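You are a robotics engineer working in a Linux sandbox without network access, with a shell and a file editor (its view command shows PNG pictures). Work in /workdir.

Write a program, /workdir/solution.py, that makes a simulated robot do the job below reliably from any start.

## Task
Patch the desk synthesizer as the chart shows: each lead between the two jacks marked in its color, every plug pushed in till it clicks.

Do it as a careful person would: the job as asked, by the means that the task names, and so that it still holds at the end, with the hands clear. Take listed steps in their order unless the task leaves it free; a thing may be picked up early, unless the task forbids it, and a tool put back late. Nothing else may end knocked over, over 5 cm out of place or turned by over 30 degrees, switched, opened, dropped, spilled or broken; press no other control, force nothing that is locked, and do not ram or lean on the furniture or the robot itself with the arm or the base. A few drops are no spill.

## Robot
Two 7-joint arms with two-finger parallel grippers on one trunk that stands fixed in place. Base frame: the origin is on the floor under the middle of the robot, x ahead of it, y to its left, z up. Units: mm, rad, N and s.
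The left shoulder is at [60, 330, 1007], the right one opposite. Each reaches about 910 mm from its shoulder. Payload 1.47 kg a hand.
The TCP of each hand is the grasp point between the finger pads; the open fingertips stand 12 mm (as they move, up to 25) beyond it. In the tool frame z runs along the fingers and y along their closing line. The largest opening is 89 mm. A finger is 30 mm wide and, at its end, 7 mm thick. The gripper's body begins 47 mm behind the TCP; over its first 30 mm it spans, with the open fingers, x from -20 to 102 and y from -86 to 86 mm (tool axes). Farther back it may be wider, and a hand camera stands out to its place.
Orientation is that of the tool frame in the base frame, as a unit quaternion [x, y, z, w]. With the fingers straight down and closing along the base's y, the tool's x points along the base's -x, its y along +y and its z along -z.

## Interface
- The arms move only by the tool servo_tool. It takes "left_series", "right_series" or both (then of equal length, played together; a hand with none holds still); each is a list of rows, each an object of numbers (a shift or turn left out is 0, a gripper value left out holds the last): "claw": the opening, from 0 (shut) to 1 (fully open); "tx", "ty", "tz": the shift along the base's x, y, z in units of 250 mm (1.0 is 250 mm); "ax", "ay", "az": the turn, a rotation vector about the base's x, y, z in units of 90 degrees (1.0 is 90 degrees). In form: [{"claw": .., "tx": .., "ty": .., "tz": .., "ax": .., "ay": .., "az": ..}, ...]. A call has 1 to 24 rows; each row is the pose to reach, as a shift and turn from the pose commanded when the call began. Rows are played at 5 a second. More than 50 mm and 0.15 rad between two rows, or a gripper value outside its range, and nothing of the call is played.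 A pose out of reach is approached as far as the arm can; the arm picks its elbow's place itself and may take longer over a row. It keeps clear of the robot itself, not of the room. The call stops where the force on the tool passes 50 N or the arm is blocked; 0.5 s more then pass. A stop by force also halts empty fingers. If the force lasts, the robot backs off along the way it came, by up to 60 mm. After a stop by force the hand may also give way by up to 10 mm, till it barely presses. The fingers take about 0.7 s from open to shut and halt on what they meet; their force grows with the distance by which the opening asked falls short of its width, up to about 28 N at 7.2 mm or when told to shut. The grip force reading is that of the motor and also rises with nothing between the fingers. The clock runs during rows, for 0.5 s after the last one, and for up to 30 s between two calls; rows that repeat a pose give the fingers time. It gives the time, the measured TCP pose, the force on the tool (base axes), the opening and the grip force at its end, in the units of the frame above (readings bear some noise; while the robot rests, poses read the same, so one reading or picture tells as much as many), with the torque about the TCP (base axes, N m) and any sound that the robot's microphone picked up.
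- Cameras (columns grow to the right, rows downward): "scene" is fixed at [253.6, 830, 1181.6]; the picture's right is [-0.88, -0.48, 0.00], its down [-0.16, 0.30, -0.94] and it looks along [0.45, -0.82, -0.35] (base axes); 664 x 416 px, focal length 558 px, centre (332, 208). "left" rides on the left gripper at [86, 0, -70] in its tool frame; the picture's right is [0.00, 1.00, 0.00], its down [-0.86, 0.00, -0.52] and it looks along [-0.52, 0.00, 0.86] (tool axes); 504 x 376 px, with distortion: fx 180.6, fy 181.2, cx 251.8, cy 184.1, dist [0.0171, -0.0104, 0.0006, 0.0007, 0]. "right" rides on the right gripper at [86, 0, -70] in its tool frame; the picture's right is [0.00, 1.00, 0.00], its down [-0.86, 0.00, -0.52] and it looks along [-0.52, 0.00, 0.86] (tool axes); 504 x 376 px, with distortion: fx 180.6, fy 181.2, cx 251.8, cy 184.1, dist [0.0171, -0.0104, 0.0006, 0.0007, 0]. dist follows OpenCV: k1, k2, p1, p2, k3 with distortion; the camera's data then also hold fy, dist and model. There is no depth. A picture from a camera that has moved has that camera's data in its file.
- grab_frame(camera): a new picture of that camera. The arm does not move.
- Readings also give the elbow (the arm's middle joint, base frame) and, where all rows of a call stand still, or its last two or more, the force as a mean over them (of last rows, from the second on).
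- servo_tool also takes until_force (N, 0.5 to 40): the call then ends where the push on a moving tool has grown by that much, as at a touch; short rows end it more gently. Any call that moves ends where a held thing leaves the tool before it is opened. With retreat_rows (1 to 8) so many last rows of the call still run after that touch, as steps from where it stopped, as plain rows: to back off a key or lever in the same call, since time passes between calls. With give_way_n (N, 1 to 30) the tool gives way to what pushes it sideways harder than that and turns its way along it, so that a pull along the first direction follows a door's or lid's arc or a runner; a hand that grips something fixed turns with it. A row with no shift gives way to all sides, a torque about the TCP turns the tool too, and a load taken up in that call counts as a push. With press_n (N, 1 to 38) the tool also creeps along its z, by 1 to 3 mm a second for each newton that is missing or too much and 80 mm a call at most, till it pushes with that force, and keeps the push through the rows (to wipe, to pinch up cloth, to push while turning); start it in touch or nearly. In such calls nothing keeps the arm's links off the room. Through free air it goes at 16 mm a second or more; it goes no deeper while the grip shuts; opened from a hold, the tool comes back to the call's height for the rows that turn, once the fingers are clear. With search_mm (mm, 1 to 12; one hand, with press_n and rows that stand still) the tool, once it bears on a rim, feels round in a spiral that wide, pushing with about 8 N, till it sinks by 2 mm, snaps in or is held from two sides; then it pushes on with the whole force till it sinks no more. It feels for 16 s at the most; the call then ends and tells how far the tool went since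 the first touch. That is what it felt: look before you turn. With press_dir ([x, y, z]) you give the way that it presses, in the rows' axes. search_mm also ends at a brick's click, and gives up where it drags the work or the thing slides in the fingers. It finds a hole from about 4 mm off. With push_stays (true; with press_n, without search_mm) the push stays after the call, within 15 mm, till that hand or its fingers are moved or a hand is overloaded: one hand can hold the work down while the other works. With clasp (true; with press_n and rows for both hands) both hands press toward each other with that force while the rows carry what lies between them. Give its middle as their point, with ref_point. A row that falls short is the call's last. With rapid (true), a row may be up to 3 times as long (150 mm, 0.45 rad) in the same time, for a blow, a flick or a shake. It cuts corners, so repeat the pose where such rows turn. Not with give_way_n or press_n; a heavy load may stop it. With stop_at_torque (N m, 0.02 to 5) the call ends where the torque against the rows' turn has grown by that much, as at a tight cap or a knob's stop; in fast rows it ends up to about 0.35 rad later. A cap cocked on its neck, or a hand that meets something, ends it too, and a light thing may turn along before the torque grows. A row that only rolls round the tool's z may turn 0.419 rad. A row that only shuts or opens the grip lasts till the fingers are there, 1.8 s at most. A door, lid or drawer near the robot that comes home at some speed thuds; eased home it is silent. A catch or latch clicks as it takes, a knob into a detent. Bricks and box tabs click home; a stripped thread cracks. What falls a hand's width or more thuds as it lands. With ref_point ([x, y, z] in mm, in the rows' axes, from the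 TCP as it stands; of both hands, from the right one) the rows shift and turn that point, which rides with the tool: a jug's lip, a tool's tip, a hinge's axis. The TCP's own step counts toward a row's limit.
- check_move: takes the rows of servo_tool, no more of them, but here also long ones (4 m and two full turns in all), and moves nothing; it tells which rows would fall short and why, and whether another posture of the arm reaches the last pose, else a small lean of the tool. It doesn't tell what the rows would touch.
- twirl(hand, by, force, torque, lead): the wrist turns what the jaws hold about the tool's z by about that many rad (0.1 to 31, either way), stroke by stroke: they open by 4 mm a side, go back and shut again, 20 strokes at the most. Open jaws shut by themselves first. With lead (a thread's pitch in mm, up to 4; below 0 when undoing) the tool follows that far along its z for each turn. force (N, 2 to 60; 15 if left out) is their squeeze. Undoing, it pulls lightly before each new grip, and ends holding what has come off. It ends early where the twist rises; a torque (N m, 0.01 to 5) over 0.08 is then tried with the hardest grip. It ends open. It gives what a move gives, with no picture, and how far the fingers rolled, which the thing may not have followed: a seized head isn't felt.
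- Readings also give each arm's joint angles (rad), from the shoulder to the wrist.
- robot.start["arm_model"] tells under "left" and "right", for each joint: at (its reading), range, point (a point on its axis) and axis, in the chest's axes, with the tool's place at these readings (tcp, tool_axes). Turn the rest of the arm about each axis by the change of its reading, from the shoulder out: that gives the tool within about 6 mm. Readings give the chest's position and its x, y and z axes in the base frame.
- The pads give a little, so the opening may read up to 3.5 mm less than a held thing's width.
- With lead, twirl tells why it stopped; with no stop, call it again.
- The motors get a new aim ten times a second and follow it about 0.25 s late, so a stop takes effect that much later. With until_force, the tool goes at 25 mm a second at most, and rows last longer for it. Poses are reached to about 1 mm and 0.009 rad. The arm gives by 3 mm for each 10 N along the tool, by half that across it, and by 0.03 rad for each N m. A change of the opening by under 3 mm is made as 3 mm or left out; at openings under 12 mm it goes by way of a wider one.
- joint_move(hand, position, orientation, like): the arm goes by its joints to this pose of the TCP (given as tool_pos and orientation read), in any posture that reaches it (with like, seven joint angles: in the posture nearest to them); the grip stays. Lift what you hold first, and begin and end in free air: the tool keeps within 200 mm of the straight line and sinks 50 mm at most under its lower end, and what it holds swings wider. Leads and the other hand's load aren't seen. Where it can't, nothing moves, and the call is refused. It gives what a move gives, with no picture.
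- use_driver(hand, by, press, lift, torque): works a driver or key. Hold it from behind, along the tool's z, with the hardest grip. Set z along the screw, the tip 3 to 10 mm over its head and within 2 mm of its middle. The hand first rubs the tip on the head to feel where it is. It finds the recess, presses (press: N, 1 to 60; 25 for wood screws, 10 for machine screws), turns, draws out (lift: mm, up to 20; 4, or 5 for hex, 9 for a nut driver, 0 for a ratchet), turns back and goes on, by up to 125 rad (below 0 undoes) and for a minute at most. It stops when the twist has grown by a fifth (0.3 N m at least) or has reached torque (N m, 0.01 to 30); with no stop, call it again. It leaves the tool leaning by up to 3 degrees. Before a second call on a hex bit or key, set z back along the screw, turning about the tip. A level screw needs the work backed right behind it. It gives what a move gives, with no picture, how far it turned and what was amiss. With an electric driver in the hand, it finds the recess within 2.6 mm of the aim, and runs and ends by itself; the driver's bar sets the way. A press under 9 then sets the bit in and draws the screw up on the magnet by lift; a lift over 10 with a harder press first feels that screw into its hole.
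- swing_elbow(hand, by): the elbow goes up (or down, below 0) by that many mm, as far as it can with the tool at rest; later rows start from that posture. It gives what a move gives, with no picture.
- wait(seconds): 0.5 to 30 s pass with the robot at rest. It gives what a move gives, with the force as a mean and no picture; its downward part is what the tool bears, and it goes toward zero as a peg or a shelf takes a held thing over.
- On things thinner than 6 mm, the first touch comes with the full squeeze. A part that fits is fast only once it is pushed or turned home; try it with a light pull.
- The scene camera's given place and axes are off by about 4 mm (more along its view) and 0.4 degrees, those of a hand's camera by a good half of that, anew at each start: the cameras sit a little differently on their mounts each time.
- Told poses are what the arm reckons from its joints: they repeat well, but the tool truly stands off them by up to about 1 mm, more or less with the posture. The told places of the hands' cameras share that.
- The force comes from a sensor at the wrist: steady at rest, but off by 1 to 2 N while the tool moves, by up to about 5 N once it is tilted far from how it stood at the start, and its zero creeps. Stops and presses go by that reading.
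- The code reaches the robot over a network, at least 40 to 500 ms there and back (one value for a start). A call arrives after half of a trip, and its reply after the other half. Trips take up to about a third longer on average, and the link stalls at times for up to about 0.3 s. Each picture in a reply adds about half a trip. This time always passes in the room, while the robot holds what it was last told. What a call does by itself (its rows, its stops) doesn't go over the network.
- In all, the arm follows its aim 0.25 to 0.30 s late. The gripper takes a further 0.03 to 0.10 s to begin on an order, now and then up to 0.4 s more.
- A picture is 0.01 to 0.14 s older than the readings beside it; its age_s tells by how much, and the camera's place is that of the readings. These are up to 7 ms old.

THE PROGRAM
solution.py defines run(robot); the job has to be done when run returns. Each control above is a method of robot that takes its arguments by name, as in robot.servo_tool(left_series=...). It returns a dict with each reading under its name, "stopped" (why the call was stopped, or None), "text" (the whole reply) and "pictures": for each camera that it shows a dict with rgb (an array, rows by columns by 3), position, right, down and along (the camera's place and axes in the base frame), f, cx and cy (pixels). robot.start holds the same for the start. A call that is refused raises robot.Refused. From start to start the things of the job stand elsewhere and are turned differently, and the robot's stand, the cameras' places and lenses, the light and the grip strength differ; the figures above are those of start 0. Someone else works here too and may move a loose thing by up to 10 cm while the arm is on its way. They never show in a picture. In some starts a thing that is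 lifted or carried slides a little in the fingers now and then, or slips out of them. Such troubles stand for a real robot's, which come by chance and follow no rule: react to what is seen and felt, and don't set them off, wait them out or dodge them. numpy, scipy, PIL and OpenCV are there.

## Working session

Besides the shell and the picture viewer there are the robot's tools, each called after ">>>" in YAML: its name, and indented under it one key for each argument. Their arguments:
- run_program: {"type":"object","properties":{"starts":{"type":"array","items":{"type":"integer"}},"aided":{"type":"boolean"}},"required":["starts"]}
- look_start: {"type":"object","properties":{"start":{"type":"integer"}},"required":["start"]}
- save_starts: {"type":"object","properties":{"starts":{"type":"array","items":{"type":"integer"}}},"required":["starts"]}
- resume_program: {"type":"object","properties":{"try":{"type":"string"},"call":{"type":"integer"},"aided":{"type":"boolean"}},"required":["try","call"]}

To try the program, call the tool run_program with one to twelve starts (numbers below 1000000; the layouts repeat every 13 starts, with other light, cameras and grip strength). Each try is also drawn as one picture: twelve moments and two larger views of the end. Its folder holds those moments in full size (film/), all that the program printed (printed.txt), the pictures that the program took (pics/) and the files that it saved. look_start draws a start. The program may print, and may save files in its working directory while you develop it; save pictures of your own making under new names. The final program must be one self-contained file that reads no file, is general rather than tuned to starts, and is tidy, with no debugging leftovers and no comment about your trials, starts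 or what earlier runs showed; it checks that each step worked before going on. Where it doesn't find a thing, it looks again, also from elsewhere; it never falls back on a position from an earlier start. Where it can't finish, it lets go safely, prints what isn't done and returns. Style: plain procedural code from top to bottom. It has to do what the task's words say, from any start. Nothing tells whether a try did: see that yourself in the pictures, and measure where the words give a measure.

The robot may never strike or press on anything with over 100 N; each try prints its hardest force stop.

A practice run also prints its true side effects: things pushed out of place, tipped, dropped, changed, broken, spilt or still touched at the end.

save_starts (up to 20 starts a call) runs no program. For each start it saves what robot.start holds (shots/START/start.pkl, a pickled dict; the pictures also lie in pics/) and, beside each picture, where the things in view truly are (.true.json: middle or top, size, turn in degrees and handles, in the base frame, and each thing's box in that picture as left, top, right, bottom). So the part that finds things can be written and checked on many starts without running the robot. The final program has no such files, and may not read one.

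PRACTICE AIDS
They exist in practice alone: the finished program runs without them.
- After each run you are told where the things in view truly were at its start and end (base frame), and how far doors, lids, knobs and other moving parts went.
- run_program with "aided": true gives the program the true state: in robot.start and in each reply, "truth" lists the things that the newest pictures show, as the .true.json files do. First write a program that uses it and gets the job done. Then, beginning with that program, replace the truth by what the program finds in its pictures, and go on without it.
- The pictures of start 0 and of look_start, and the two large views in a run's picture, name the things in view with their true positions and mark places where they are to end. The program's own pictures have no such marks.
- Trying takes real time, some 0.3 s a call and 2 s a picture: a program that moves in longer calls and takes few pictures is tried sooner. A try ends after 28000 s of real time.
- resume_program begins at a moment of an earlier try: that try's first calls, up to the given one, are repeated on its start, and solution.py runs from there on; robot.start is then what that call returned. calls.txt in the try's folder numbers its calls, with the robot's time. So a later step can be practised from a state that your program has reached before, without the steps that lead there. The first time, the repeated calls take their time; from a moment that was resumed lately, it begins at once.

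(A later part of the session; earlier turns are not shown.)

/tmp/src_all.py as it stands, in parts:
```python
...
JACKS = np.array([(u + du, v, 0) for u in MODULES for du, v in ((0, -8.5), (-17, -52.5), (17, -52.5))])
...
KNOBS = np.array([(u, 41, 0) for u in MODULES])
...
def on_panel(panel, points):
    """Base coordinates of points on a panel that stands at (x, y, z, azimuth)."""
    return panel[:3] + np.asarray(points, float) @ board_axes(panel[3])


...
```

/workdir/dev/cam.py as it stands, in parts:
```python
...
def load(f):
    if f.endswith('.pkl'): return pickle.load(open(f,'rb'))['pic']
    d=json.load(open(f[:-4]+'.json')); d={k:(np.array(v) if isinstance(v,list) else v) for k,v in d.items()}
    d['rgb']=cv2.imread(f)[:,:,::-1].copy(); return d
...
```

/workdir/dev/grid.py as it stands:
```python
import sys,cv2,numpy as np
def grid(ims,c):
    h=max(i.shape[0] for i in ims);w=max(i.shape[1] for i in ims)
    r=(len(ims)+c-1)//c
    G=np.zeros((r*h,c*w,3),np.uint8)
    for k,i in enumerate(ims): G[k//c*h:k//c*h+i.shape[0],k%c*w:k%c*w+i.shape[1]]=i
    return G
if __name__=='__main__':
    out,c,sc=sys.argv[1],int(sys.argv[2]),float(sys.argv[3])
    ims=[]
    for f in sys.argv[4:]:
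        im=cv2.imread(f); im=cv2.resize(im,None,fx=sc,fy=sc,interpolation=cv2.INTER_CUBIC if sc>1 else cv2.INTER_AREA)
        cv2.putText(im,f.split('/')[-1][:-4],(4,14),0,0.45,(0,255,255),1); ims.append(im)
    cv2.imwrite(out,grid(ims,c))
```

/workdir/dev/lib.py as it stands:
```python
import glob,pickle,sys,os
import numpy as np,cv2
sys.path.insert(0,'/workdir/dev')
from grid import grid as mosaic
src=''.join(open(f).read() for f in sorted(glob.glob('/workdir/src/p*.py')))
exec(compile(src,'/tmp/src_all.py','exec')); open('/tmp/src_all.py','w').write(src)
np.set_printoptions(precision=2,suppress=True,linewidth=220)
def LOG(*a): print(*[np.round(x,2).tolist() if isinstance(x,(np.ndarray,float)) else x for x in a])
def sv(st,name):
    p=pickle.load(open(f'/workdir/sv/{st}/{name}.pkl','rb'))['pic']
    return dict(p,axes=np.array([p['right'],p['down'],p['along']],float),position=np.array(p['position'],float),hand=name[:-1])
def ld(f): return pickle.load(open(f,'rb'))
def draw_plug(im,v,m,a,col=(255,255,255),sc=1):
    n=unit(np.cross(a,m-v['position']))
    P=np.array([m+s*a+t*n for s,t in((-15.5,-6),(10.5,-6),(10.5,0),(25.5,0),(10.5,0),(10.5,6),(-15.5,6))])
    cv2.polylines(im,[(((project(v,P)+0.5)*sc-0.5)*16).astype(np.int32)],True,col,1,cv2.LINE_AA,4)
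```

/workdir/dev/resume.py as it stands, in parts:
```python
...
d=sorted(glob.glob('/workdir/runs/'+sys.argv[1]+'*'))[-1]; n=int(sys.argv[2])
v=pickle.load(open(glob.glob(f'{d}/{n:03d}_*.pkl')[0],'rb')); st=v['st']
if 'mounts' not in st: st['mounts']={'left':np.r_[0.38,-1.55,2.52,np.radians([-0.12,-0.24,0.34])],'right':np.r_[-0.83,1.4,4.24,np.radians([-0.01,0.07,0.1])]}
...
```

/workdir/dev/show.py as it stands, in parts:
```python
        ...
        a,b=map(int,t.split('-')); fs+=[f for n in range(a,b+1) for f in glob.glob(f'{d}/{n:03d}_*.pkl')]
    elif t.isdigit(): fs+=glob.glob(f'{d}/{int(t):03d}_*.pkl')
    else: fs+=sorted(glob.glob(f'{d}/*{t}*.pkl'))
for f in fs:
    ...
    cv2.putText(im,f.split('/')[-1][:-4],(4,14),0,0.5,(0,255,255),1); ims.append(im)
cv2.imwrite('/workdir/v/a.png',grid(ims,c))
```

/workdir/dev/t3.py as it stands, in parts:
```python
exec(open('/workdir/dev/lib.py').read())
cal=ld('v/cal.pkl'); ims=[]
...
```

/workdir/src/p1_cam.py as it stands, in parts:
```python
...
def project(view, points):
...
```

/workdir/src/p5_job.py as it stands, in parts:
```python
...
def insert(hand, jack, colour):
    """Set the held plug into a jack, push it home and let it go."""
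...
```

```bash
cd /workdir && for d in runs/025*; do grep -B9 -E "TROUBLE.*(hanging)" $d/log.txt | grep -E "hanging|TROUBLE" | cut -c1-150 | sed "s/^/${d: -1} /"; done; cat > dev/pick.py <<'E'
# usage: pick.py cols scale run:start:n[,n..] ...   -> v/a.png
import sys,glob,pickle,cv2
sys.path.insert(0,'/workdir/dev')
from grid import grid
c=int(sys.argv[1]); sc=float(sys.argv[2]); ims=[]
for a in sys.argv[3:]:
    r,s,ns=a.split(':'); d=f'/workdir/runs/{int(r):03d}_start{s}'
    for t in ns.split(','):
        if t.isdigit(): fs=glob.glob(f'{d}/{int(t):03d}_*.pkl')
        elif '-' in t: x,y=map(int,t.split('-')); fs=[f for n in range(x,y+1) for f in glob.glob(f'{d}/{n:03d}_*.pkl')]
        else: fs=sorted(glob.glob(f'{d}/*{t}*.pkl'))
        for f in fs:
            im=pickle.load(open(f,'rb'))['rgb'][:345,:,::-1].copy(); im=cv2.resize(im,None,fx=sc,fy=sc,interpolation=cv2.INTER_CUBIC if sc>1 else cv2.INTER_AREA)
            cv2.putText(im,s+':'+f.split('/')[-1][:-4],(4,14),0,0.5,(0,255,255),1); ims.append(im)
cv2.imwrite('/workdir/v/a.png',grid(ims,c))
E
for d in runs/025*; do echo $d $(ls $d | grep l_trouble); done
```

```text
1  769.6 hanging orange [607.17, 19.47, 936.33] [0.24, -0.01, -0.97] 0.35 [590.44, -9.14, 1003.3] [-0.27, 0.46, -0.85] 0.37
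1  778.2 hanging orange
1  778.2 TROUBLE orange Trouble('the hanging plug is lost from sight') 70.0 12.4
2  543.9 hanging yellow
2  553.4 hanging yellow
2  561.8 hanging yellow
2  565.0 TROUBLE yellow Trouble('no hanging plug is to be seen') 70.0 0.0
3  290.8 hanging green [662.25, -41.85, 954.4] [0.44, -0.44, -0.78] 0.36 [655.31, -34.4, 965.36] [0.44, -0.32, -0.84] 0.52
3  300.4 hanging green
3  300.4 TROUBLE green Trouble('the hanging plug is lost from sight') 70.0 11.9
3  348.5 hanging red
3  358.5 hanging red
3  367.0 hanging red
3  370.4 TROUBLE red Trouble('no hanging plug is to be seen') 0.0 69.7
5  519.4 hanging yellow [561.25, -70.55, 1009.67] [0.42, -0.11, -0.9] 0.22 [553.13, -69.95, 1026.38] [-0.1, -0.52, -0.85] 0.36
5  526.8 hanging yellow
5  526.8 TROUBLE yellow Trouble('the hanging plug is lost from sight') 12.0 70.3
5  599.4 hanging purple [593.51, -55.94, 1003.66] [-0.44, -0.5, -0.74] 0.33
5  606.5 hanging purple
5  606.5 TROUBLE purple Trouble('the hanging plug is lost from sight') 12.7 70.3
6  518.3 hanging yellow [597.01, -18.43, 946.34] [0.04, 0.27, -0.96] 0.25 [596.29, -21.75, 959.37] [0.1, 0.11, -0.99] 0.18
6  525.1 hanging yellow
6  525.1 TROUBLE yellow Trouble('the hanging plug is lost from sight') 12.8 70.0
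7  223.3 hanging green [581.55, 34.21, 980.72] [-0.37, -0.55, -0.75] 0.17
7  230.1 hanging green
7  230.1 TROUBLE green Trouble('the hanging plug is lost from sight') 2.7 69.9
7  581.3 hanging purple [632.56, 2.21, 936.2] [0.14, -0.02, -0.99] 0.22 [632.44, 1.98, 936.49] [0.14, -0.04, -0.99] 0.25
7  588.8 hanging purple
7  588.8 TROUBLE purple Trouble('the hanging plug is lost from sight') 12.8 70.3
7  661.9 hanging orange [637.24, -57.82, 948.85] [0.17, -0.11, -0.98] 0.35 [634.19, -55.8, 1005.25] [0.01, -0.09, -1.0] 0.26
7  669.8 hanging orange
7  669.8 TROUBLE orange Trouble('the hanging plug is lost from sight') 69.9 12.0
8  944.8 hanging orange [609.24, -27.67, 1002.39] [-0.09, 0.0, -1.0] 0.35 [626.79, -39.8, 960.43] [0.37, -0.29, -0.88] 0.18
8  952.8 hanging orange
8  952.8 TROUBLE orange Trouble('the hanging plug is lost from sight') 70.4 12.8
runs/025_start1 130_l_trouble.pkl
runs/025_start2 085_l_trouble.pkl
runs/025_start3 046_l_trouble.pkl 058_l_trouble.pkl 081_l_trouble.pkl
runs/025_start4
runs/025_start5 088_l_trouble.pkl 105_l_trouble.pkl
runs/025_start6 088_l_trouble.pkl
runs/025_start7 040_l_trouble.pkl 099_l_trouble.pkl 116_l_trouble.pkl
runs/025_start8 130_l_trouble.pkl
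```

```bash
cd /workdir && python dev/pick.py 5 0.75 25:1:125-129 25:3:41-45 25:5:83-87 25:6:83-87 25:7:35-39
```

```text
(no output)
```

View /workdir/v/a.png

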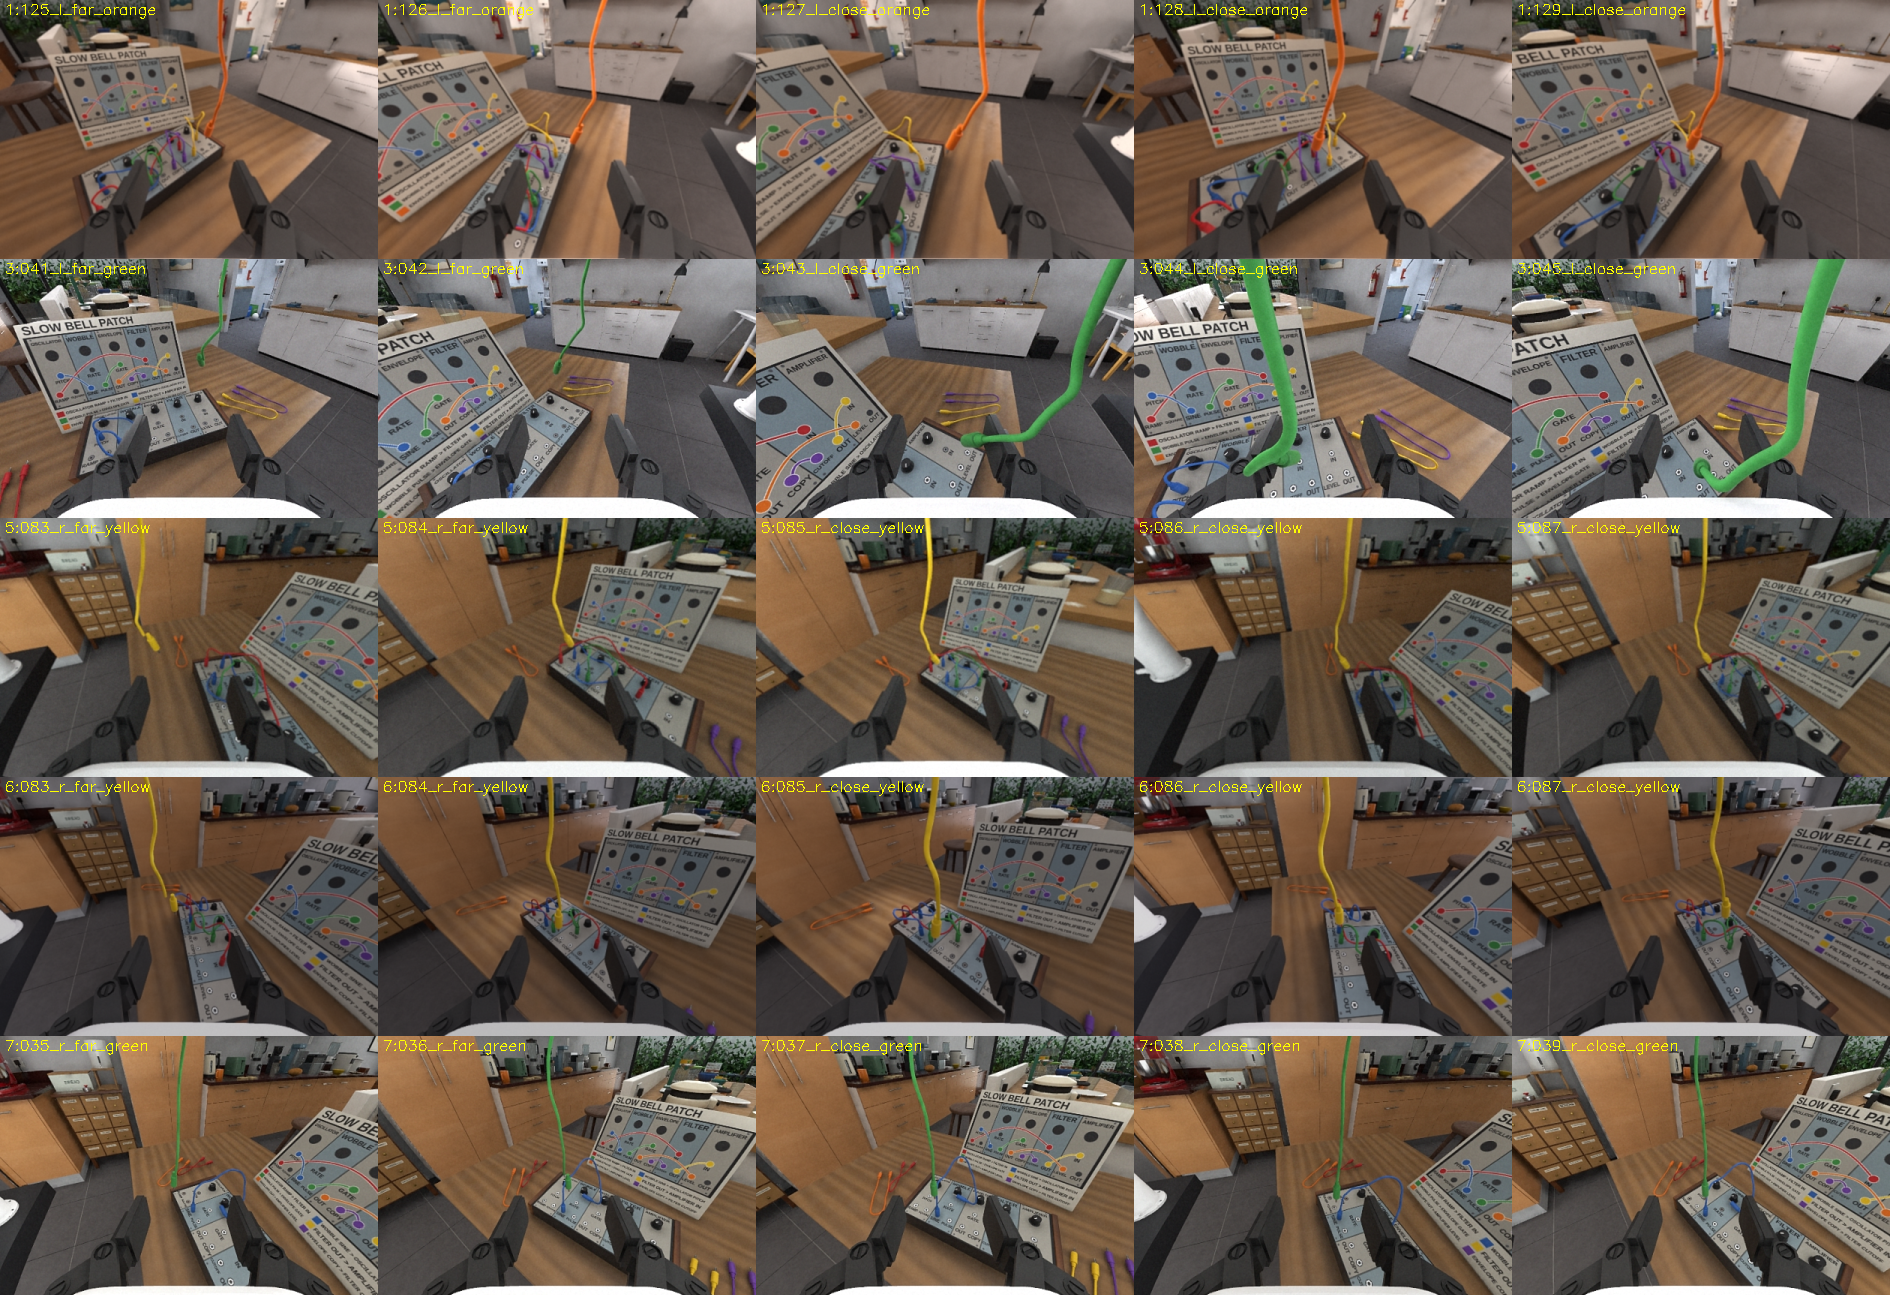

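```bash
cd /workdir && cat > dev/t4.py <<'E'
exec(open('/workdir/dev/lib.py').read())
v=ld(glob.glob('runs/025_start4/*held_blue*')[0]); print([t for t in v['truth'] if 'blue' in t['name']])
for st in (4,6,5):
    line=''; prev=None
    for f in sorted(glob.glob(f'runs/025_start{st}/*.pkl')):
        tag=f.split('/')[-1][6:-4]
        if tag[:3] in('far','clo','hel'):
            v=ld(f); c=tag.split('_')[1]; P=[np.array(t['centre']) for t in v['truth'] or [] if t['name']==c+' plug']
            if not P: line+=' none'; continue
            p=min(P,key=lambda p:p[2]); line+=' '+tag[0]+str((p-[600,0,950]).round().astype(int).tolist()).replace(' ','')
            if tag[:3]=='hel': print(st,c,line); line=''
        elif line: print(st,'FAIL',line); line=''
E
python dev/t4.py
```

```text
[{'name': 'blue patch lead', 'centre': [637.0, -58.0, 1120.0], 'corners': [[611.0, -66.0, 1139.0], [611.0, -67.0, 1150.0], [680.0, -51.0, 1142.0], [680.0, -51.0, 1142.0]], 'top_z': 1213.0}, {'name': 'blue plug', 'centre': [642.0, -51.0, 962.0], 'size': [12.0, 12.0, 51.0], 'yaw': 21.0, 'tilt': 28, 'foot_top_z': [937.0, 987.0]}, {'name': 'blue plug', 'centre': [691.0, -53.0, 1122.0], 'size': [12.0, 12.0, 51.0], 'yaw': -20.0, 'tilt': 30, 'foot_top_z': [1097.0, 1147.0]}]
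4 blue  f[42,-53,12] f[42,-51,12] c[42,-51,12] c[42,-51,12] c[42,-51,12] h[42,-51,12]
4 blue  f[37,41,13] f[34,-39,10] f[38,-19,8] f[38,-6,8] c[38,-5,8] c[38,-5,8] c[38,-5,8] h[38,-5,8]
4 green  f[44,58,21] f[44,59,21] c[44,59,21] c[44,59,21] c[44,59,21] h[45,58,21]
4 green  f[22,24,3] f[22,24,3] c[22,24,3] c[22,24,3] c[22,24,3] h[23,24,3]
4 red  f[27,61,-6] f[27,61,-6] c[27,61,-6] c[27,61,-6] c[27,61,-6] h[27,61,-6]
4 red  f[22,27,7] f[21,27,7] c[21,27,7] c[21,27,7] c[21,27,7] h[22,27,7]
4 yellow  f[38,-70,-18] f[38,-71,-18] c[38,-71,-18] c[38,-71,-18] c[37,-71,-18] h[37,-71,-18]
4 yellow  f[-3,6,2] f[17,-33,2] c[25,-25,3] c[19,-20,2] c[19,-20,2] c[19,-20,2] c[19,-20,2] c[19,-20,2] c[19,-20,2] c[19,-20,2] c[19,-20,2] h[19,-21,2]
4 purple  f[28,-59,-22] f[28,-57,-22] c[28,-57,-22] none c[28,-57,-22] h[29,-57,-22]
4 purple  none none none none none h[20,-27,-4]
4 orange  f[19,67,5] f[19,66,5] c[19,66,5] c[19,66,5] c[20,66,4] h[20,66,4]
4 orange  f[18,25,-9] f[18,25,-9] c[18,25,-9] c[18,25,-9] c[18,25,-9] h[19,26,-8]
6 blue  f[40,-53,-13] f[40,-55,-13] c[40,-55,-13] c[40,-55,-13] c[40,-55,-13] h[39,-56,-13]
6 blue  f[22,-23,-2] f[23,-24,-2] c[23,-24,-2] c[23,-24,-2] c[23,-24,-2] h[23,-24,-2]
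6 green  f[62,46,39] f[62,48,39] c[62,48,39] c[62,48,39] c[62,48,39] h[63,48,39]
6 green  f[28,24,0] f[28,24,0] c[28,24,0] c[28,24,0] c[28,24,0] h[26,24,0]
6 red  f[28,58,-11] f[28,57,-11] c[28,57,-11] c[28,57,-11] c[28,57,-11] h[29,56,-11]
6 red  f[17,25,5] f[20,29,6] c[21,30,6] c[21,30,6] c[21,30,6] h[20,29,6]
6 yellow  f[30,-62,-5] f[30,-63,-5] c[30,-63,-5] c[30,-63,-5] c[30,-63,-5] h[29,-63,-5]
6 FAIL  f[-12,-1,-4] f[-12,-29,-4] c[-13,-13,-4] c[22,-4,-4] c[42,-12,-2]
6 FAIL  none none none none none none none none none none none none
6 orange  f[39,59,-14] f[39,55,-14] c[39,55,-14] c[39,55,-14] c[39,55,-14] h[40,55,-14]
6 orange  f[24,26,-3] f[24,26,-3] c[23,25,-3] c[23,25,-3] c[23,25,-3] h[22,25,-3]
5 blue  f[31,-61,-16] f[30,-59,-15] c[30,-59,-15] c[30,-59,-15] c[30,-59,-15] h[31,-58,-15]
5 blue  f[20,-22,-3] f[22,-24,-2] c[23,-24,-2] c[23,-24,-2] c[23,-24,-2] h[24,-24,-2]
5 green  f[44,72,-12] f[44,68,-12] c[44,68,-12] c[44,68,-12] c[44,68,-12] h[44,67,-12]
5 green  f[20,23,9] f[19,22,9] c[19,22,8] c[19,22,9] c[19,22,9] h[19,22,8]
5 red  f[30,71,-11] f[30,69,-12] c[30,69,-12] c[30,69,-12] c[30,69,-12] h[31,68,-13]
5 red  f[22,24,11] f[19,23,11] c[19,23,11] c[19,23,11] c[19,22,11] h[19,23,11]
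5 yellow  f[34,-71,-28] f[34,-72,-28] c[34,-72,-28] c[35,-69,-28] c[34,-71,-28] h[35,-70,-28]
5 FAIL  f[-40,5,3] f[34,-19,1] c[24,-17,-1] c[24,-17,-1] c[24,-17,-1]
5 FAIL  none none none none none none none none none none none
5 orange  f[51,50,23] f[51,52,23] c[51,52,23] c[51,52,23] c[51,52,23] h[52,52,23]
5 orange  f[21,22,-11] f[21,22,-11] c[21,22,-11] c[21,22,-11] c[21,22,-11] h[21,22,-11]
```

```bash
cd /workdir && cat > dev/ins.py <<'E'
# usage: ins.py runprefix : one line per insertion
import sys,glob,pickle,re,numpy as np
np.set_printoptions(precision=1,suppress=True)
only='bad' in sys.argv
for d in sorted(glob.glob('/workdir/runs/'+sys.argv[1]+'*')):
    cur=None; out=[]
    for l in open(d+'/log.txt'):
        w=l.split()
        if w[1]=='look' and len(w)>4 and w[4].startswith('hover_'):
            v=pickle.load(open(glob.glob(f'{d}/{int(w[2]):03d}_*.pkl')[0],'rb')); h=w[3]; c=w[4][6:]; p,R=v['poses'][h]; m,a=v['st']['held'][h]
            T=[t for t in v.get('truth') or [] if t['name']==c+' plug']; e=''; bad=False
            if T:
                t=min(T,key=lambda t:np.linalg.norm(t['centre']-p)); err=(t['centre']-p)@R-m; e=f'err {err} tilt {t.get("tilt")}'; bad=np.linalg.norm(err)>2.2
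            cur=dict(s=f'{d.split("start")[1]:>2} #{w[2]:>3} {c:6} {h[0]} {e}',snap=False,push='',bad=bad); out.append(cur)
        elif cur is not None:
            nums=[float(x) for x in re.findall(r'-?\d+\.?\d*',l[7:])]
            if w[1]=='hole': cur['s']+=f' n{int(nums[-1])}'
            if w[1]=='down': cur['s']+=f' down {nums[2]:.0f}'
            if w[1]=='search': cur['s']+=f' SEARCH {np.array(nums[:3])}'; cur['bad']=True
            if w[1]=='push': cur['push']=f' end {np.array(nums[:3])} F{nums[5]:.0f}'
            if 'snap' in l: cur['snap']=True
    for c in out:
        if not only or c['bad'] or not c['snap']: print(c['s']+c['push'],'' if c['snap'] else 'NOSNAP')
    print(d.split('/')[-1],len(out),'insertions')
E
python dev/ins.py 025 bad
```

```text
 1 # 70 red    r err [-0.8  0.3  0.1] tilt 1 n5 down 14 SEARCH [-1.2  0.1  8.2] end [-1.2  0.5  1.1] F22 
 1 # 94 yellow l err [-0.5 -0.9 -2.5] tilt 4 n5 down 14 SEARCH [ 3.4 -0.8  6.7] end [ 2.5 -0.9 -0.2] F24 
025_start1 10 insertions
 2 # 72 red    r err [2.1 0.7 0.3] tilt 1 n6 down 9 end [-0.1  0.7 -1.2] F9 
 2 #126 orange l err [-0.2 -0.8 -0.1] tilt 2 n11 down 10 end [ 1.6  0.5 -4.3] F44 NOSNAP
025_start2 10 insertions
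 3 # 31 blue   r err [ 1.1 -0.1 -0.7] tilt 1 n9 down 10 end [ 0.8  0.8 -3.8] F43 NOSNAP
 3 # 78 yellow r err [0.3 0.2 1.4] tilt 2 n2 down 14 SEARCH [-5.4  1.6 14.2] end [-2.6  3.1 -3.7] F43 NOSNAP
 3 #101 purple l  n3 down 13 SEARCH [-5.   2.1 12.9] end [-0.3  1.  -5.2] F40 NOSNAP
 3 #104 purple r  n5 down 14 SEARCH [-5.4  2.6 14.1] end [-0.7  3.7 -4.3] F40 NOSNAP
 3 #122 orange l err [-0.7  0.7 -1.2] tilt 1 n4 down 7 end [-1.4 -3.6 -1.7] F40 NOSNAP
 3 #125 orange r err [-1.5 -0.1  1.6] tilt 1 n3 down 16 SEARCH [-5.   3.4 15.6] end [ 2.  5. -4.] F43 NOSNAP
025_start3 7 insertions
 4 #123 purple r  n6 down 11 end [ 1.7  0.4 -1.2] F44 NOSNAP
 4 #141 orange l err [ 1.4 -0.4 -1.8] tilt 1 n9 down 9 end [ 1.1 -0.5 -0.5] F9 
025_start4 12 insertions
 5 # 49 green  r err [ 1.7  1.7 -0.9] tilt 0 n6 down 9 end [ 0.6  0.8 -1.3] F15 
025_start5 8 insertions
 6 # 31 blue   r err [ 1.2 -0.1 -1.1] tilt 5 n8 down 14 SEARCH [3.  0.8 8.9] end [ 0.4  0.5 -4.9] F24 
 6 # 49 green  r err [ 0.9  0.  -1.5] tilt 1 n7 down 13 SEARCH [0.1 0.3 5. ] end [-0.1  0.6  0.3] F18 
 6 # 73 red    l err [-0.8 -0.2  0.6] tilt 1 n10 down 16 SEARCH [-0.7  1.5  8.7] end [-0.5  1.5  2.5] F20 
025_start6 10 insertions
 7 # 28 blue   l err [ 1.6 -0.5 -1.3] tilt 2 n11 down 12 end [ 6.2 -1.7 -4.1] F45 NOSNAP
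 7 # 63 red    l err [ 3.3 -0.1 -4. ] tilt 1 n15 down 11 end [ 5.2 -0.5 -4.7] F42 NOSNAP
025_start7 6 insertions
 8 # 49 green  r err [-0.   0.   0.4] tilt 0 n3 down 14 SEARCH [-5.   3.5 13.5] end [-0.8  4.5 -5.1] F42 NOSNAP
 8 # 52 green  l err [-0.1 -0.2 -0.9] tilt 0 n2 down 14 SEARCH [-3.3  0.2 -0.6] end [-2.6  0.1 -5.3] F42 NOSNAP
 8 # 70 red    r err [-0.5  0.3  1.6] tilt 1 n2 down 14 SEARCH [-5.2  2.4 13.5] end [ 1.   3.4 -7. ] F45 NOSNAP
 8 # 73 red    l err [-1.2  0.  -0.1] tilt 1 n1 down 8 end [ -7.8   2.5 -41. ] F14 NOSNAP
 8 # 91 yellow r err [1.3 0.5 0. ] tilt 1 n3 down 12 end [ 5.2  0.6 -4.8] F45 NOSNAP
 8 # 94 yellow l err [-0.6 -0.5  0.9] tilt 2 n1 down 14 SEARCH [-5.5  1.3 14.3] end [-3.4  0.1 -2.2] F14 NOSNAP
 8 #112 purple l  n3 down 14 SEARCH [-5.3  1.2 13.4] end [-3.8  1.1 -1.2] F44 NOSNAP
 8 #115 purple r  n3 down 13 SEARCH [-5.4  3.8 13. ] end [-2.5  4.2 -5.7] F43 NOSNAP
025_start8 10 insertions
```

```bash
cd /workdir && cat > dev/moved.py <<'E'
import sys,glob,pickle,numpy as np
for d in sorted(glob.glob('/workdir/runs/'+sys.argv[1]+'*')):
    last={}; 
    for f in sorted(glob.glob(d+'/*.pkl')):
        v=pickle.load(open(f,'rb'))
        for t in v.get('truth') or []:
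            n=t['name']
            if 'plug' in n or 'knob' in n: continue
            c=np.array(t['centre'],float)
            if 'lead' in n and n.split()[0] in f: last[n]=None; continue
            if 'lead' in n and (c[2]>760 or last.get(n,0) is None): continue
            if n in last and np.linalg.norm(c-last[n][0])>(1.5 if 'lead' not in n else 12): print(d[-2:],n,last[n][0],last[n][2],last[n][1],'->',c,t.get('yaw'),f.split('/')[-1])
            last[n]=(c,f.split('/')[-1],t.get('yaw'))
E
python dev/moved.py 025 | cut -c1-190
```

```text
t1 purple patch lead [ 607. -308.  743.] None 076_r_near_yellow.pkl -> [ 612. -252.  743.] None 077_l_far_yellow.pkl
t3 yellow patch lead [ 601. -219.  743.] None 013_r_near_blue.pkl -> [ 612. -232.  754.] None 014_l_far_blue.pkl
t5 red patch lead [584. 282. 746.] None 034_l_near_green.pkl -> [577. 244. 745.] None 035_r_far_green.pkl
t5 orange patch lead [590. 264. 744.] None 055_l_near_red.pkl -> [675. 207. 744.] None 056_r_far_red.pkl
t7 red patch lead [744. 294. 744.] None 034_l_near_green.pkl -> [724. 312. 756.] None 035_r_far_green.pkl
t8 purple patch lead [ 706. -440.  743.] None 013_r_near_blue.pkl -> [ 688. -451.  743.] None 014_l_far_blue.pkl
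```

```bash
cd /workdir && python dev/pick.py 4 0.9 25:8:49,51,52,53,70,73,91,112 25:3:31,78,101,122 25:7:28,30,63,64; grep -E "panel|hole" runs/025_start8/log.txt | cut -c1-200 | head -12;  python - <<'E'
import pickle,glob
for st in (3,7,8):
  for f in sorted(glob.glob(f'/workdir/runs/025_start{st}/*.pkl'))[5::30]:
    v=pickle.load(open(f,'rb')); print(st,f[-22:],[(t['centre'],t.get('yaw')) for t in v['truth'] if 'synth' in t['name']])
E
```

```text
  11.1 panel [671.27, -100.0, 796.35] -8.21 [0.03, 0.02, -0.3] [0.01, 0.05, -0.03] [0.0, 0.0, 0.0] [0.0, 0.0, 0.0] [17] 0.07
  41.9 panel [671.27, -102.64, 797.29] -8.2 [1.43, -2.54, -0.76] [0.26, 0.03, 0.08] [-0.66, -0.39, 3.95] [-0.04, 0.02, -0.05] [17, 14, 9, 13, 20, 13, 15, 9, 13, 20, 12] 0.29
 128.7 panel [671.56, -102.1, 797.34] -8.33 [0.0, 0.13, 0.89] [-0.0, -0.01, 0.01] [0.0, 0.0, 0.0] [0.0, 0.0, 0.0] [11] 0.37
 128.7 hole [682.86, 33.69, 797.34] [0.61, 0.51, 0.05] 9
 160.2 panel [670.92, -102.81, 797.28] -8.17 [0.0, 0.0, -0.0] [0.0, 0.0, 0.0] [-0.0, -0.03, -0.14] [0.0, -0.0, 0.0] [9] 0.15
 160.2 hole [631.03, -11.21, 797.28] [-0.4, -0.19, -0.01] 8
 271.0 panel [670.82, -106.27, 797.36] -9.5 [-0.0, 0.0, 0.0] [-0.0, -0.0, 0.0] [-0.0, 0.19, 3.86] [0.01, -0.0, 0.0] [3] 0.57
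 271.0 hole [662.44, -104.87, 797.36] [-0.42, -3.44, 0.07] 3
 325.0 panel [668.39, -104.76, 797.36] -9.9 [-0.0, 0.18, 2.84] [0.01, 0.0, -0.0] [0.0, 0.0, 0.0] [0.0, 0.0, 0.0] [2] 0.31
 325.0 hole [625.44, -45.49, 797.36] [-1.14, -0.82, 0.07] 2
 445.6 panel [672.21, -104.79, 797.22] -9.86 [0.0, 0.0, -0.0] [0.0, 0.0, 0.0] [-0.0, -0.24, -3.85] [-0.01, 0.0, -0.0] [2] 0.42
 445.6 hole [652.19, -170.33, 797.22] [-0.98, -1.6, -0.08] 2
3 25_start3/006_l_sv.pkl []
3 t3/036_r_far_green.pkl []
3 066_l_close_yellow.pkl []
3 096_r_close_purple.pkl []
3 /126_r_done_orange.pkl []
7 25_start7/006_l_sv.pkl []
7 t7/036_r_far_green.pkl []
7 /066_r_near_yellow.pkl []
7 096_r_close_purple.pkl []
8 25_start8/006_l_sv.pkl []
8 t8/036_r_far_green.pkl []
8 t8/066_l_close_red.pkl []
8 096_r_table_purple.pkl []
8 8/126_l_far_orange.pkl []
```

View /workdir/v/a.png

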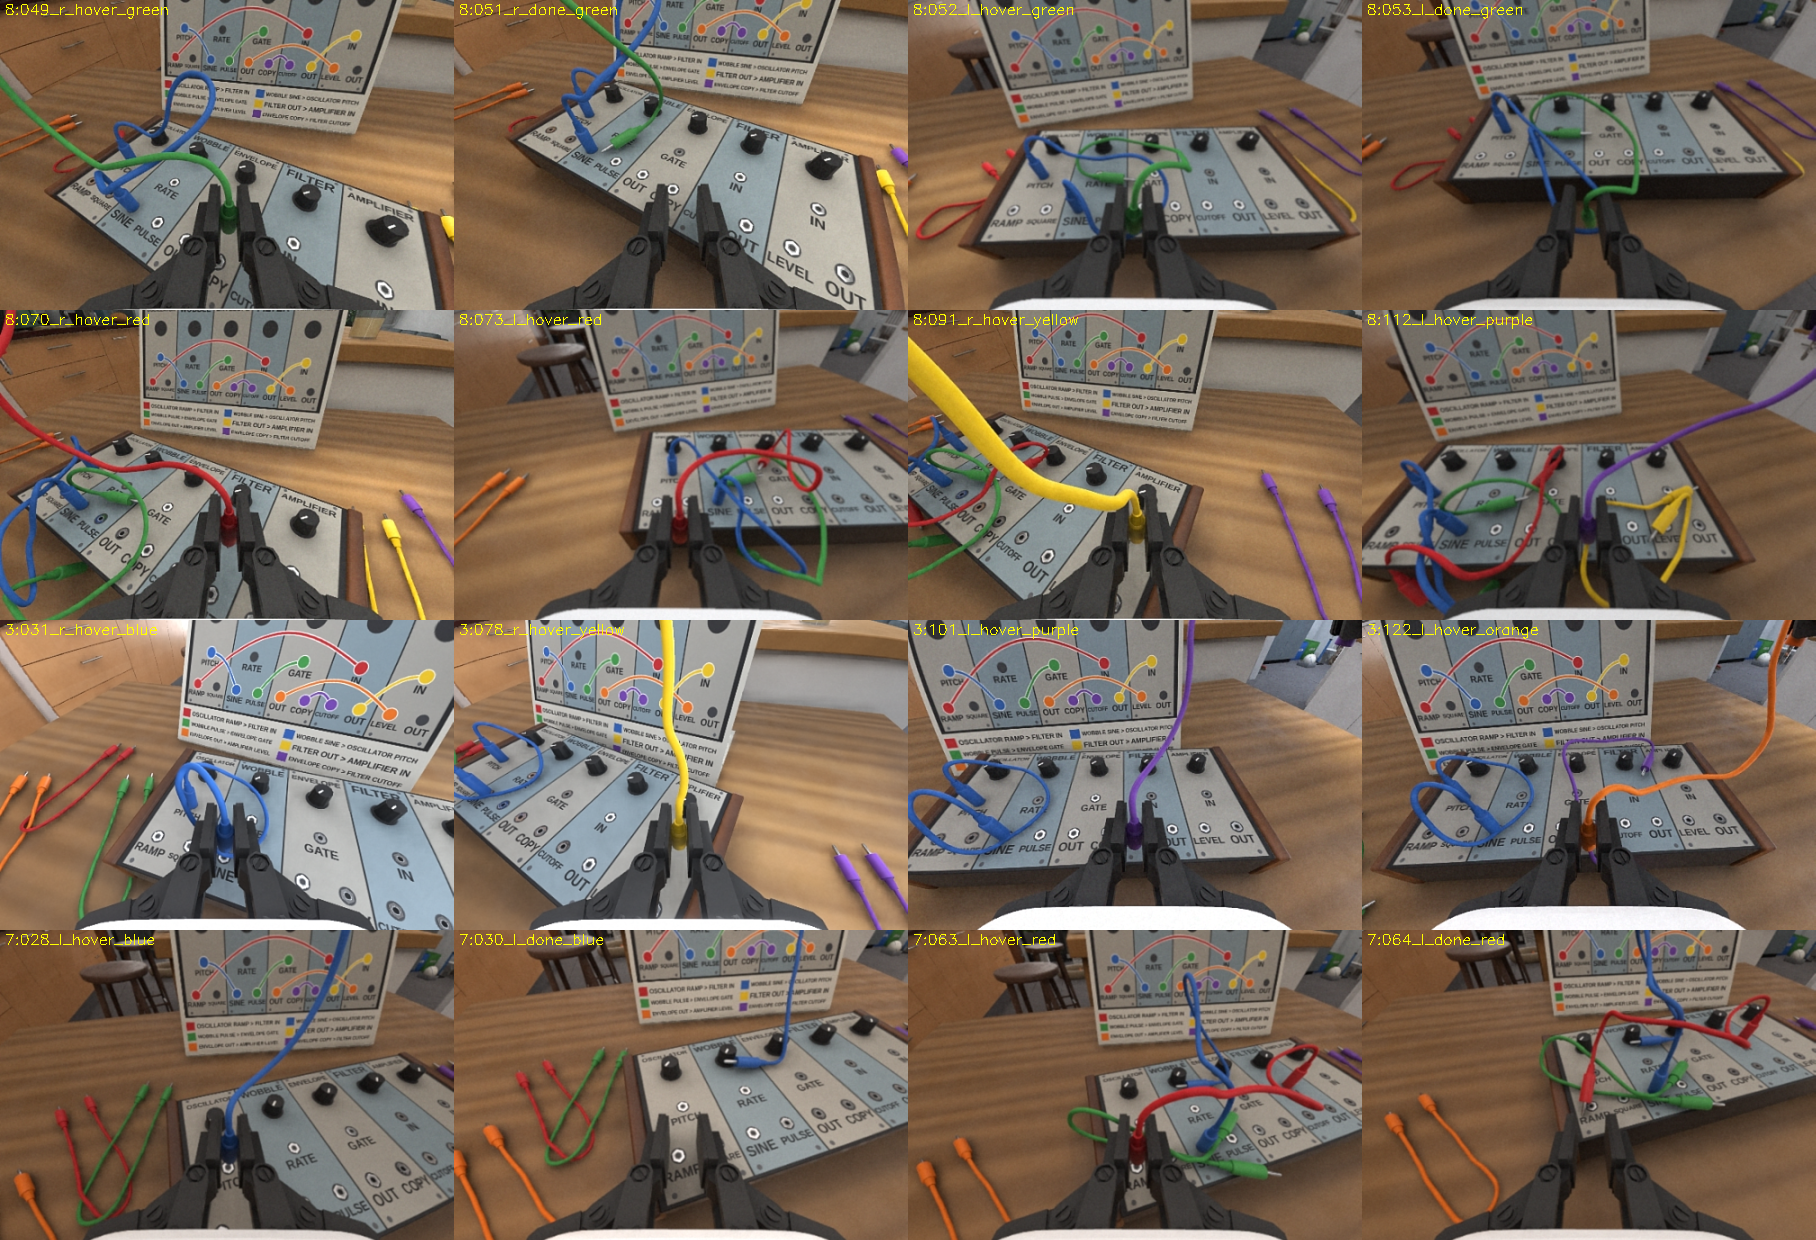

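```bash
cd /workdir && cat > dev/moved.py <<'E'
import sys,glob,pickle,numpy as np
for d in sorted(glob.glob('/workdir/runs/'+sys.argv[1]+'*')):
    last={}; 
    for f in sorted(glob.glob(d+'/*.pkl')):
        v=pickle.load(open(f,'rb'))
        for t in v.get('truth') or []:
            n=t['name']
            if 'plug' in n or 'lead' in n: continue
            c=np.array(t['centre'],float)
            if n in last and np.linalg.norm(c-last[n][0])>1.5: print(d[-2:],n,last[n][0],last[n][1],'->',c,f.split('/')[-1])
            last[n]=(c,f.split('/')[-1])
    print(d,list(last))
E
python dev/moved.py 025 | cut -c1-150 | grep -v -E "filter|envelope|amplifier"; python - <<'E'
import pickle,glob
for st,a,b in ((8,31,50),(3,30,80)):
  last=None
  for f in sorted(glob.glob(f'/workdir/runs/025_start{st}/*.pkl'))[a:b]:
    v=pickle.load(open(f,'rb')); c=[t['centre'] for t in v['truth'] if 'blue plug' in t['name']]
    if c and c!=last: print(st,f[-22:],c); last=c
E
grep -E "hold|touch|picked|near " runs/025_start8/log.txt | sed -n 6,12p | cut -c1-150
```

```text
/workdir/runs/025_start1 []
/workdir/runs/025_start2 []
/workdir/runs/025_start3 []
/workdir/runs/025_start5 []
/workdir/runs/025_start6 []
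/workdir/runs/025_start7 []
/workdir/runs/025_start8 []
8 t8/032_r_done_blue.pkl [[683.0, 34.0, 808.0], [632.0, -10.0, 808.0]]
8 t8/035_r_far_green.pkl [[731.0, 37.0, 808.0], [674.0, 1.0, 808.0]]
3 3/031_r_hover_blue.pkl [[680.0, 189.0, 808.0], [634.0, 140.0, 835.0]]
3 t3/032_r_done_blue.pkl [[680.0, 189.0, 808.0], [634.0, 142.0, 810.0]]
3 t3/035_r_far_green.pkl [[737.0, 196.0, 808.0], [682.0, 158.0, 810.0]]
 189.5 hold [646.0, 146.0, 742.59] [0.94, 0.34, 0.0] 0.97 79.28 53.5 4.0
 195.3 near 4.0 [646.0, 147.0, 742.59] [0.94, 0.34, 0.0] 0.9951328
 198.1 touch [-0.52, 0.19, -0.08] [-0.1, 0.0, 0.6]
 199.2 picked 3.2 [-0.42, -0.11, 0.02] [0.1, 0.1, -0.1]
 202.2 picked 3.2 [0.347, 0.501, -0.038, 1.646, -0.031, 0.939, 0.682]
 362.9 hold [738.0, 170.0, 742.59] [0.5, -0.87, 0.0] 0.72 91.43 90.37 24.0
 368.6 near 24.0 [738.0, 173.0, 742.59] [0.5, -0.87, 0.0] 0.97475827
```

```bash
cd /workdir && cat > dev/t5.py <<'E'
exec(open('/workdir/dev/lib.py').read())
ims=[]
for st in (8,3):
    for n in (32,33,34,35):
        v=ld(glob.glob(f'runs/025_start{st}/{n:03d}*')[0]); im=v['rgb'][:345,:,::-1].copy()
        for p in project(v,on_panel(v['st']['panel'],np.vstack([JACKS,KNOBS]))): cv2.circle(im,tuple(p.astype(int)),3,(0,255,255),1)
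        ims.append(im)
cv2.imwrite('v/a.png',mosaic(ims,4))
E
python dev/t5.py; awk '$1>170 && $1<215' runs/025_start8/log.txt | grep -v -E "push|ease"| cut -c1-170
```

```text
 174.0    ! servo_tool None snap
 180.1 look 32 right done_blue
 184.8 posture right [0.258, 0.466, -0.712, 2.517, -1.007, -1.504, 0.384] [230.0, -320.8, 1251.0]
 188.3 posture left [-0.024, 0.031, -0.005, 2.335, 0.105, 0.164, -0.122] [122.0, 332.0, 1297.8]
 189.5 look 33 left table_green
 189.5 lying green [([734.4, 135.8, 746.6], 19, 0.24, 1.0), ([720.4, 173.1, 746.6], 20, 0.16, 1.0)]
 189.5 hold [646.0, 146.0, 742.59] [0.94, 0.34, 0.0] 0.97 79.28 53.5 4.0
 195.3 look 34 left near_green
 195.3 near 4.0 [646.0, 147.0, 742.59] [0.94, 0.34, 0.0] 0.9951328
 198.1    ! servo_tool stopped in row 2 (left hand): the force on the tool changed by as much as was asked; the commanded pose now lies on the row's line, as far along as
 198.1 touch [-0.52, 0.19, -0.08] [-0.1, 0.0, 0.6]
 199.2 picked 3.2 [-0.42, -0.11, 0.02] [0.1, 0.1, -0.1]
 202.2 picked 3.2 [0.347, 0.501, -0.038, 1.646, -0.031, 0.939, 0.682]
 213.0 look 35 right far_green
```

View /workdir/v/a.png

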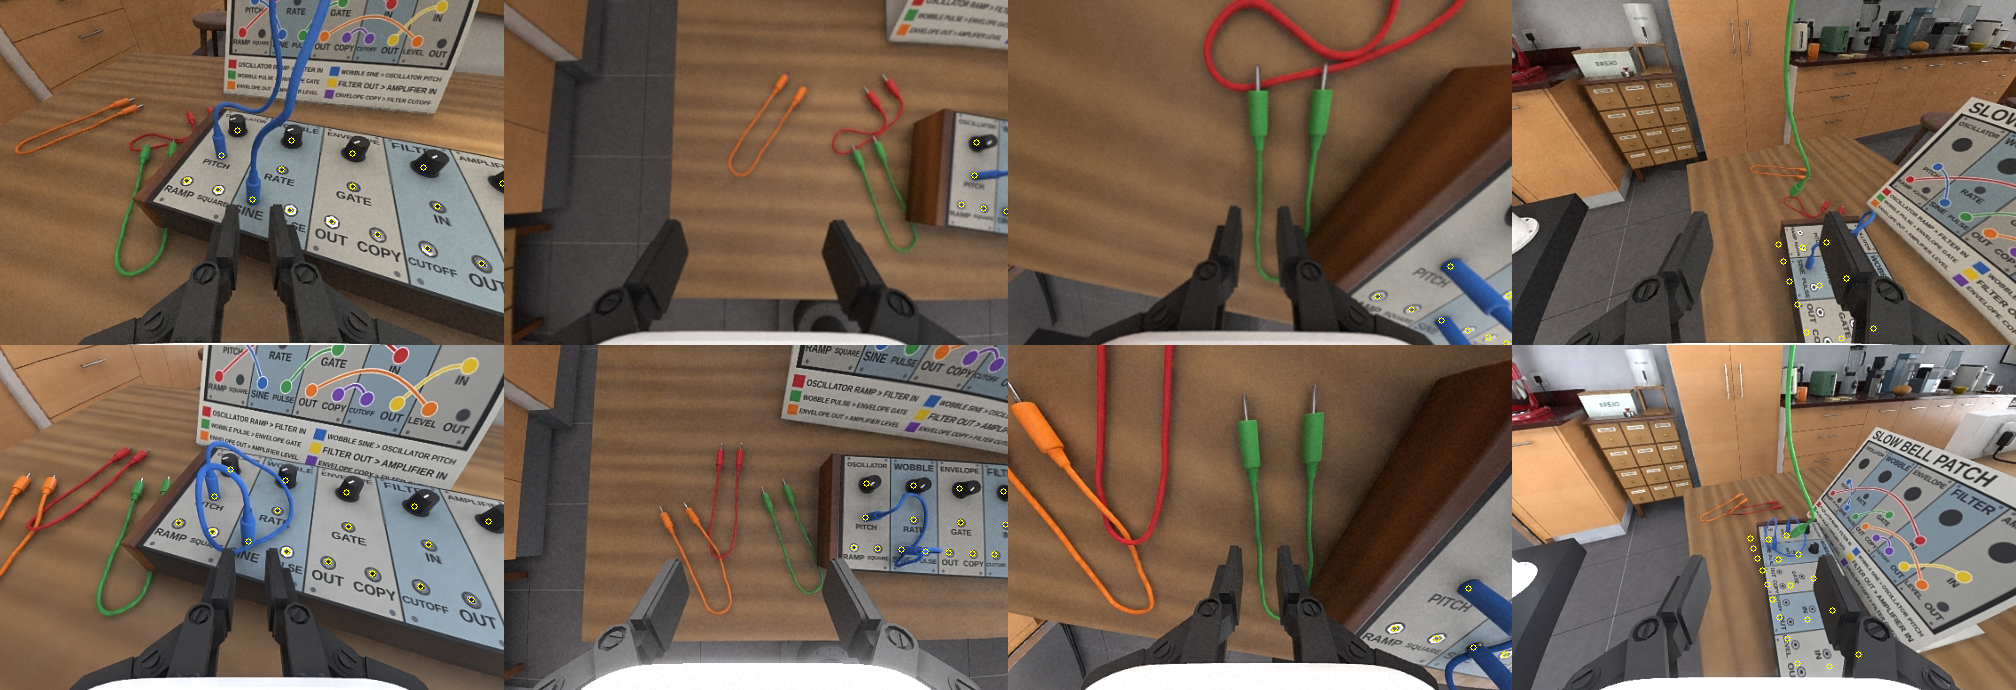

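```bash
cd /workdir && cat > dev/t5.py <<'E'
exec(open('/workdir/dev/lib.py').read())
ims=[]
for r,st in (('025',8),('025',3),('025',6),('025',1),('023',0),('025',2)):
    for n in ('table_green','006'):
        v=ld(glob.glob(f'runs/{r}_start{st}/*{n}*')[0]) if n!='006' else ld(glob.glob(f'runs/{r}_start{st}/012*')[0].replace('012_r_table_blue','006_l_sv'))
        if n!='006': P=v['st']['panel']
        c=project(v,on_panel(P,[-189,-87,-56]))
        M=np.array([[4.,0,160-4*c[0]],[0,4.,160-4*c[1]]]); im=cv2.warpAffine(v['rgb'][:,:,::-1],M,(320,320),flags=cv2.INTER_CUBIC)
        cv2.putText(im,str(st),(4,14),0,0.5,(0,255,255),1); ims.append(im)
cv2.imwrite('v/a.png',mosaic(ims[::2]+ims[1::2],6))
E
python dev/t5.py; grep -n "" runs/025_start8/calls.txt | awk '$2>194 && $2<214'
```

```text
132:132 195.3 s servo_tool
133:133 195.4 s grab_frame
134:134 196.9 s servo_tool
135:135 198.1 s servo_tool
136:136 199.2 s servo_tool
137:137 202.2 s servo_tool
138:138 205.5 s servo_tool
139:139 208.3 s servo_tool
140:140 210.2 s servo_tool
141:141 213.0 s servo_tool
142:142 213.1 s grab_frame
```

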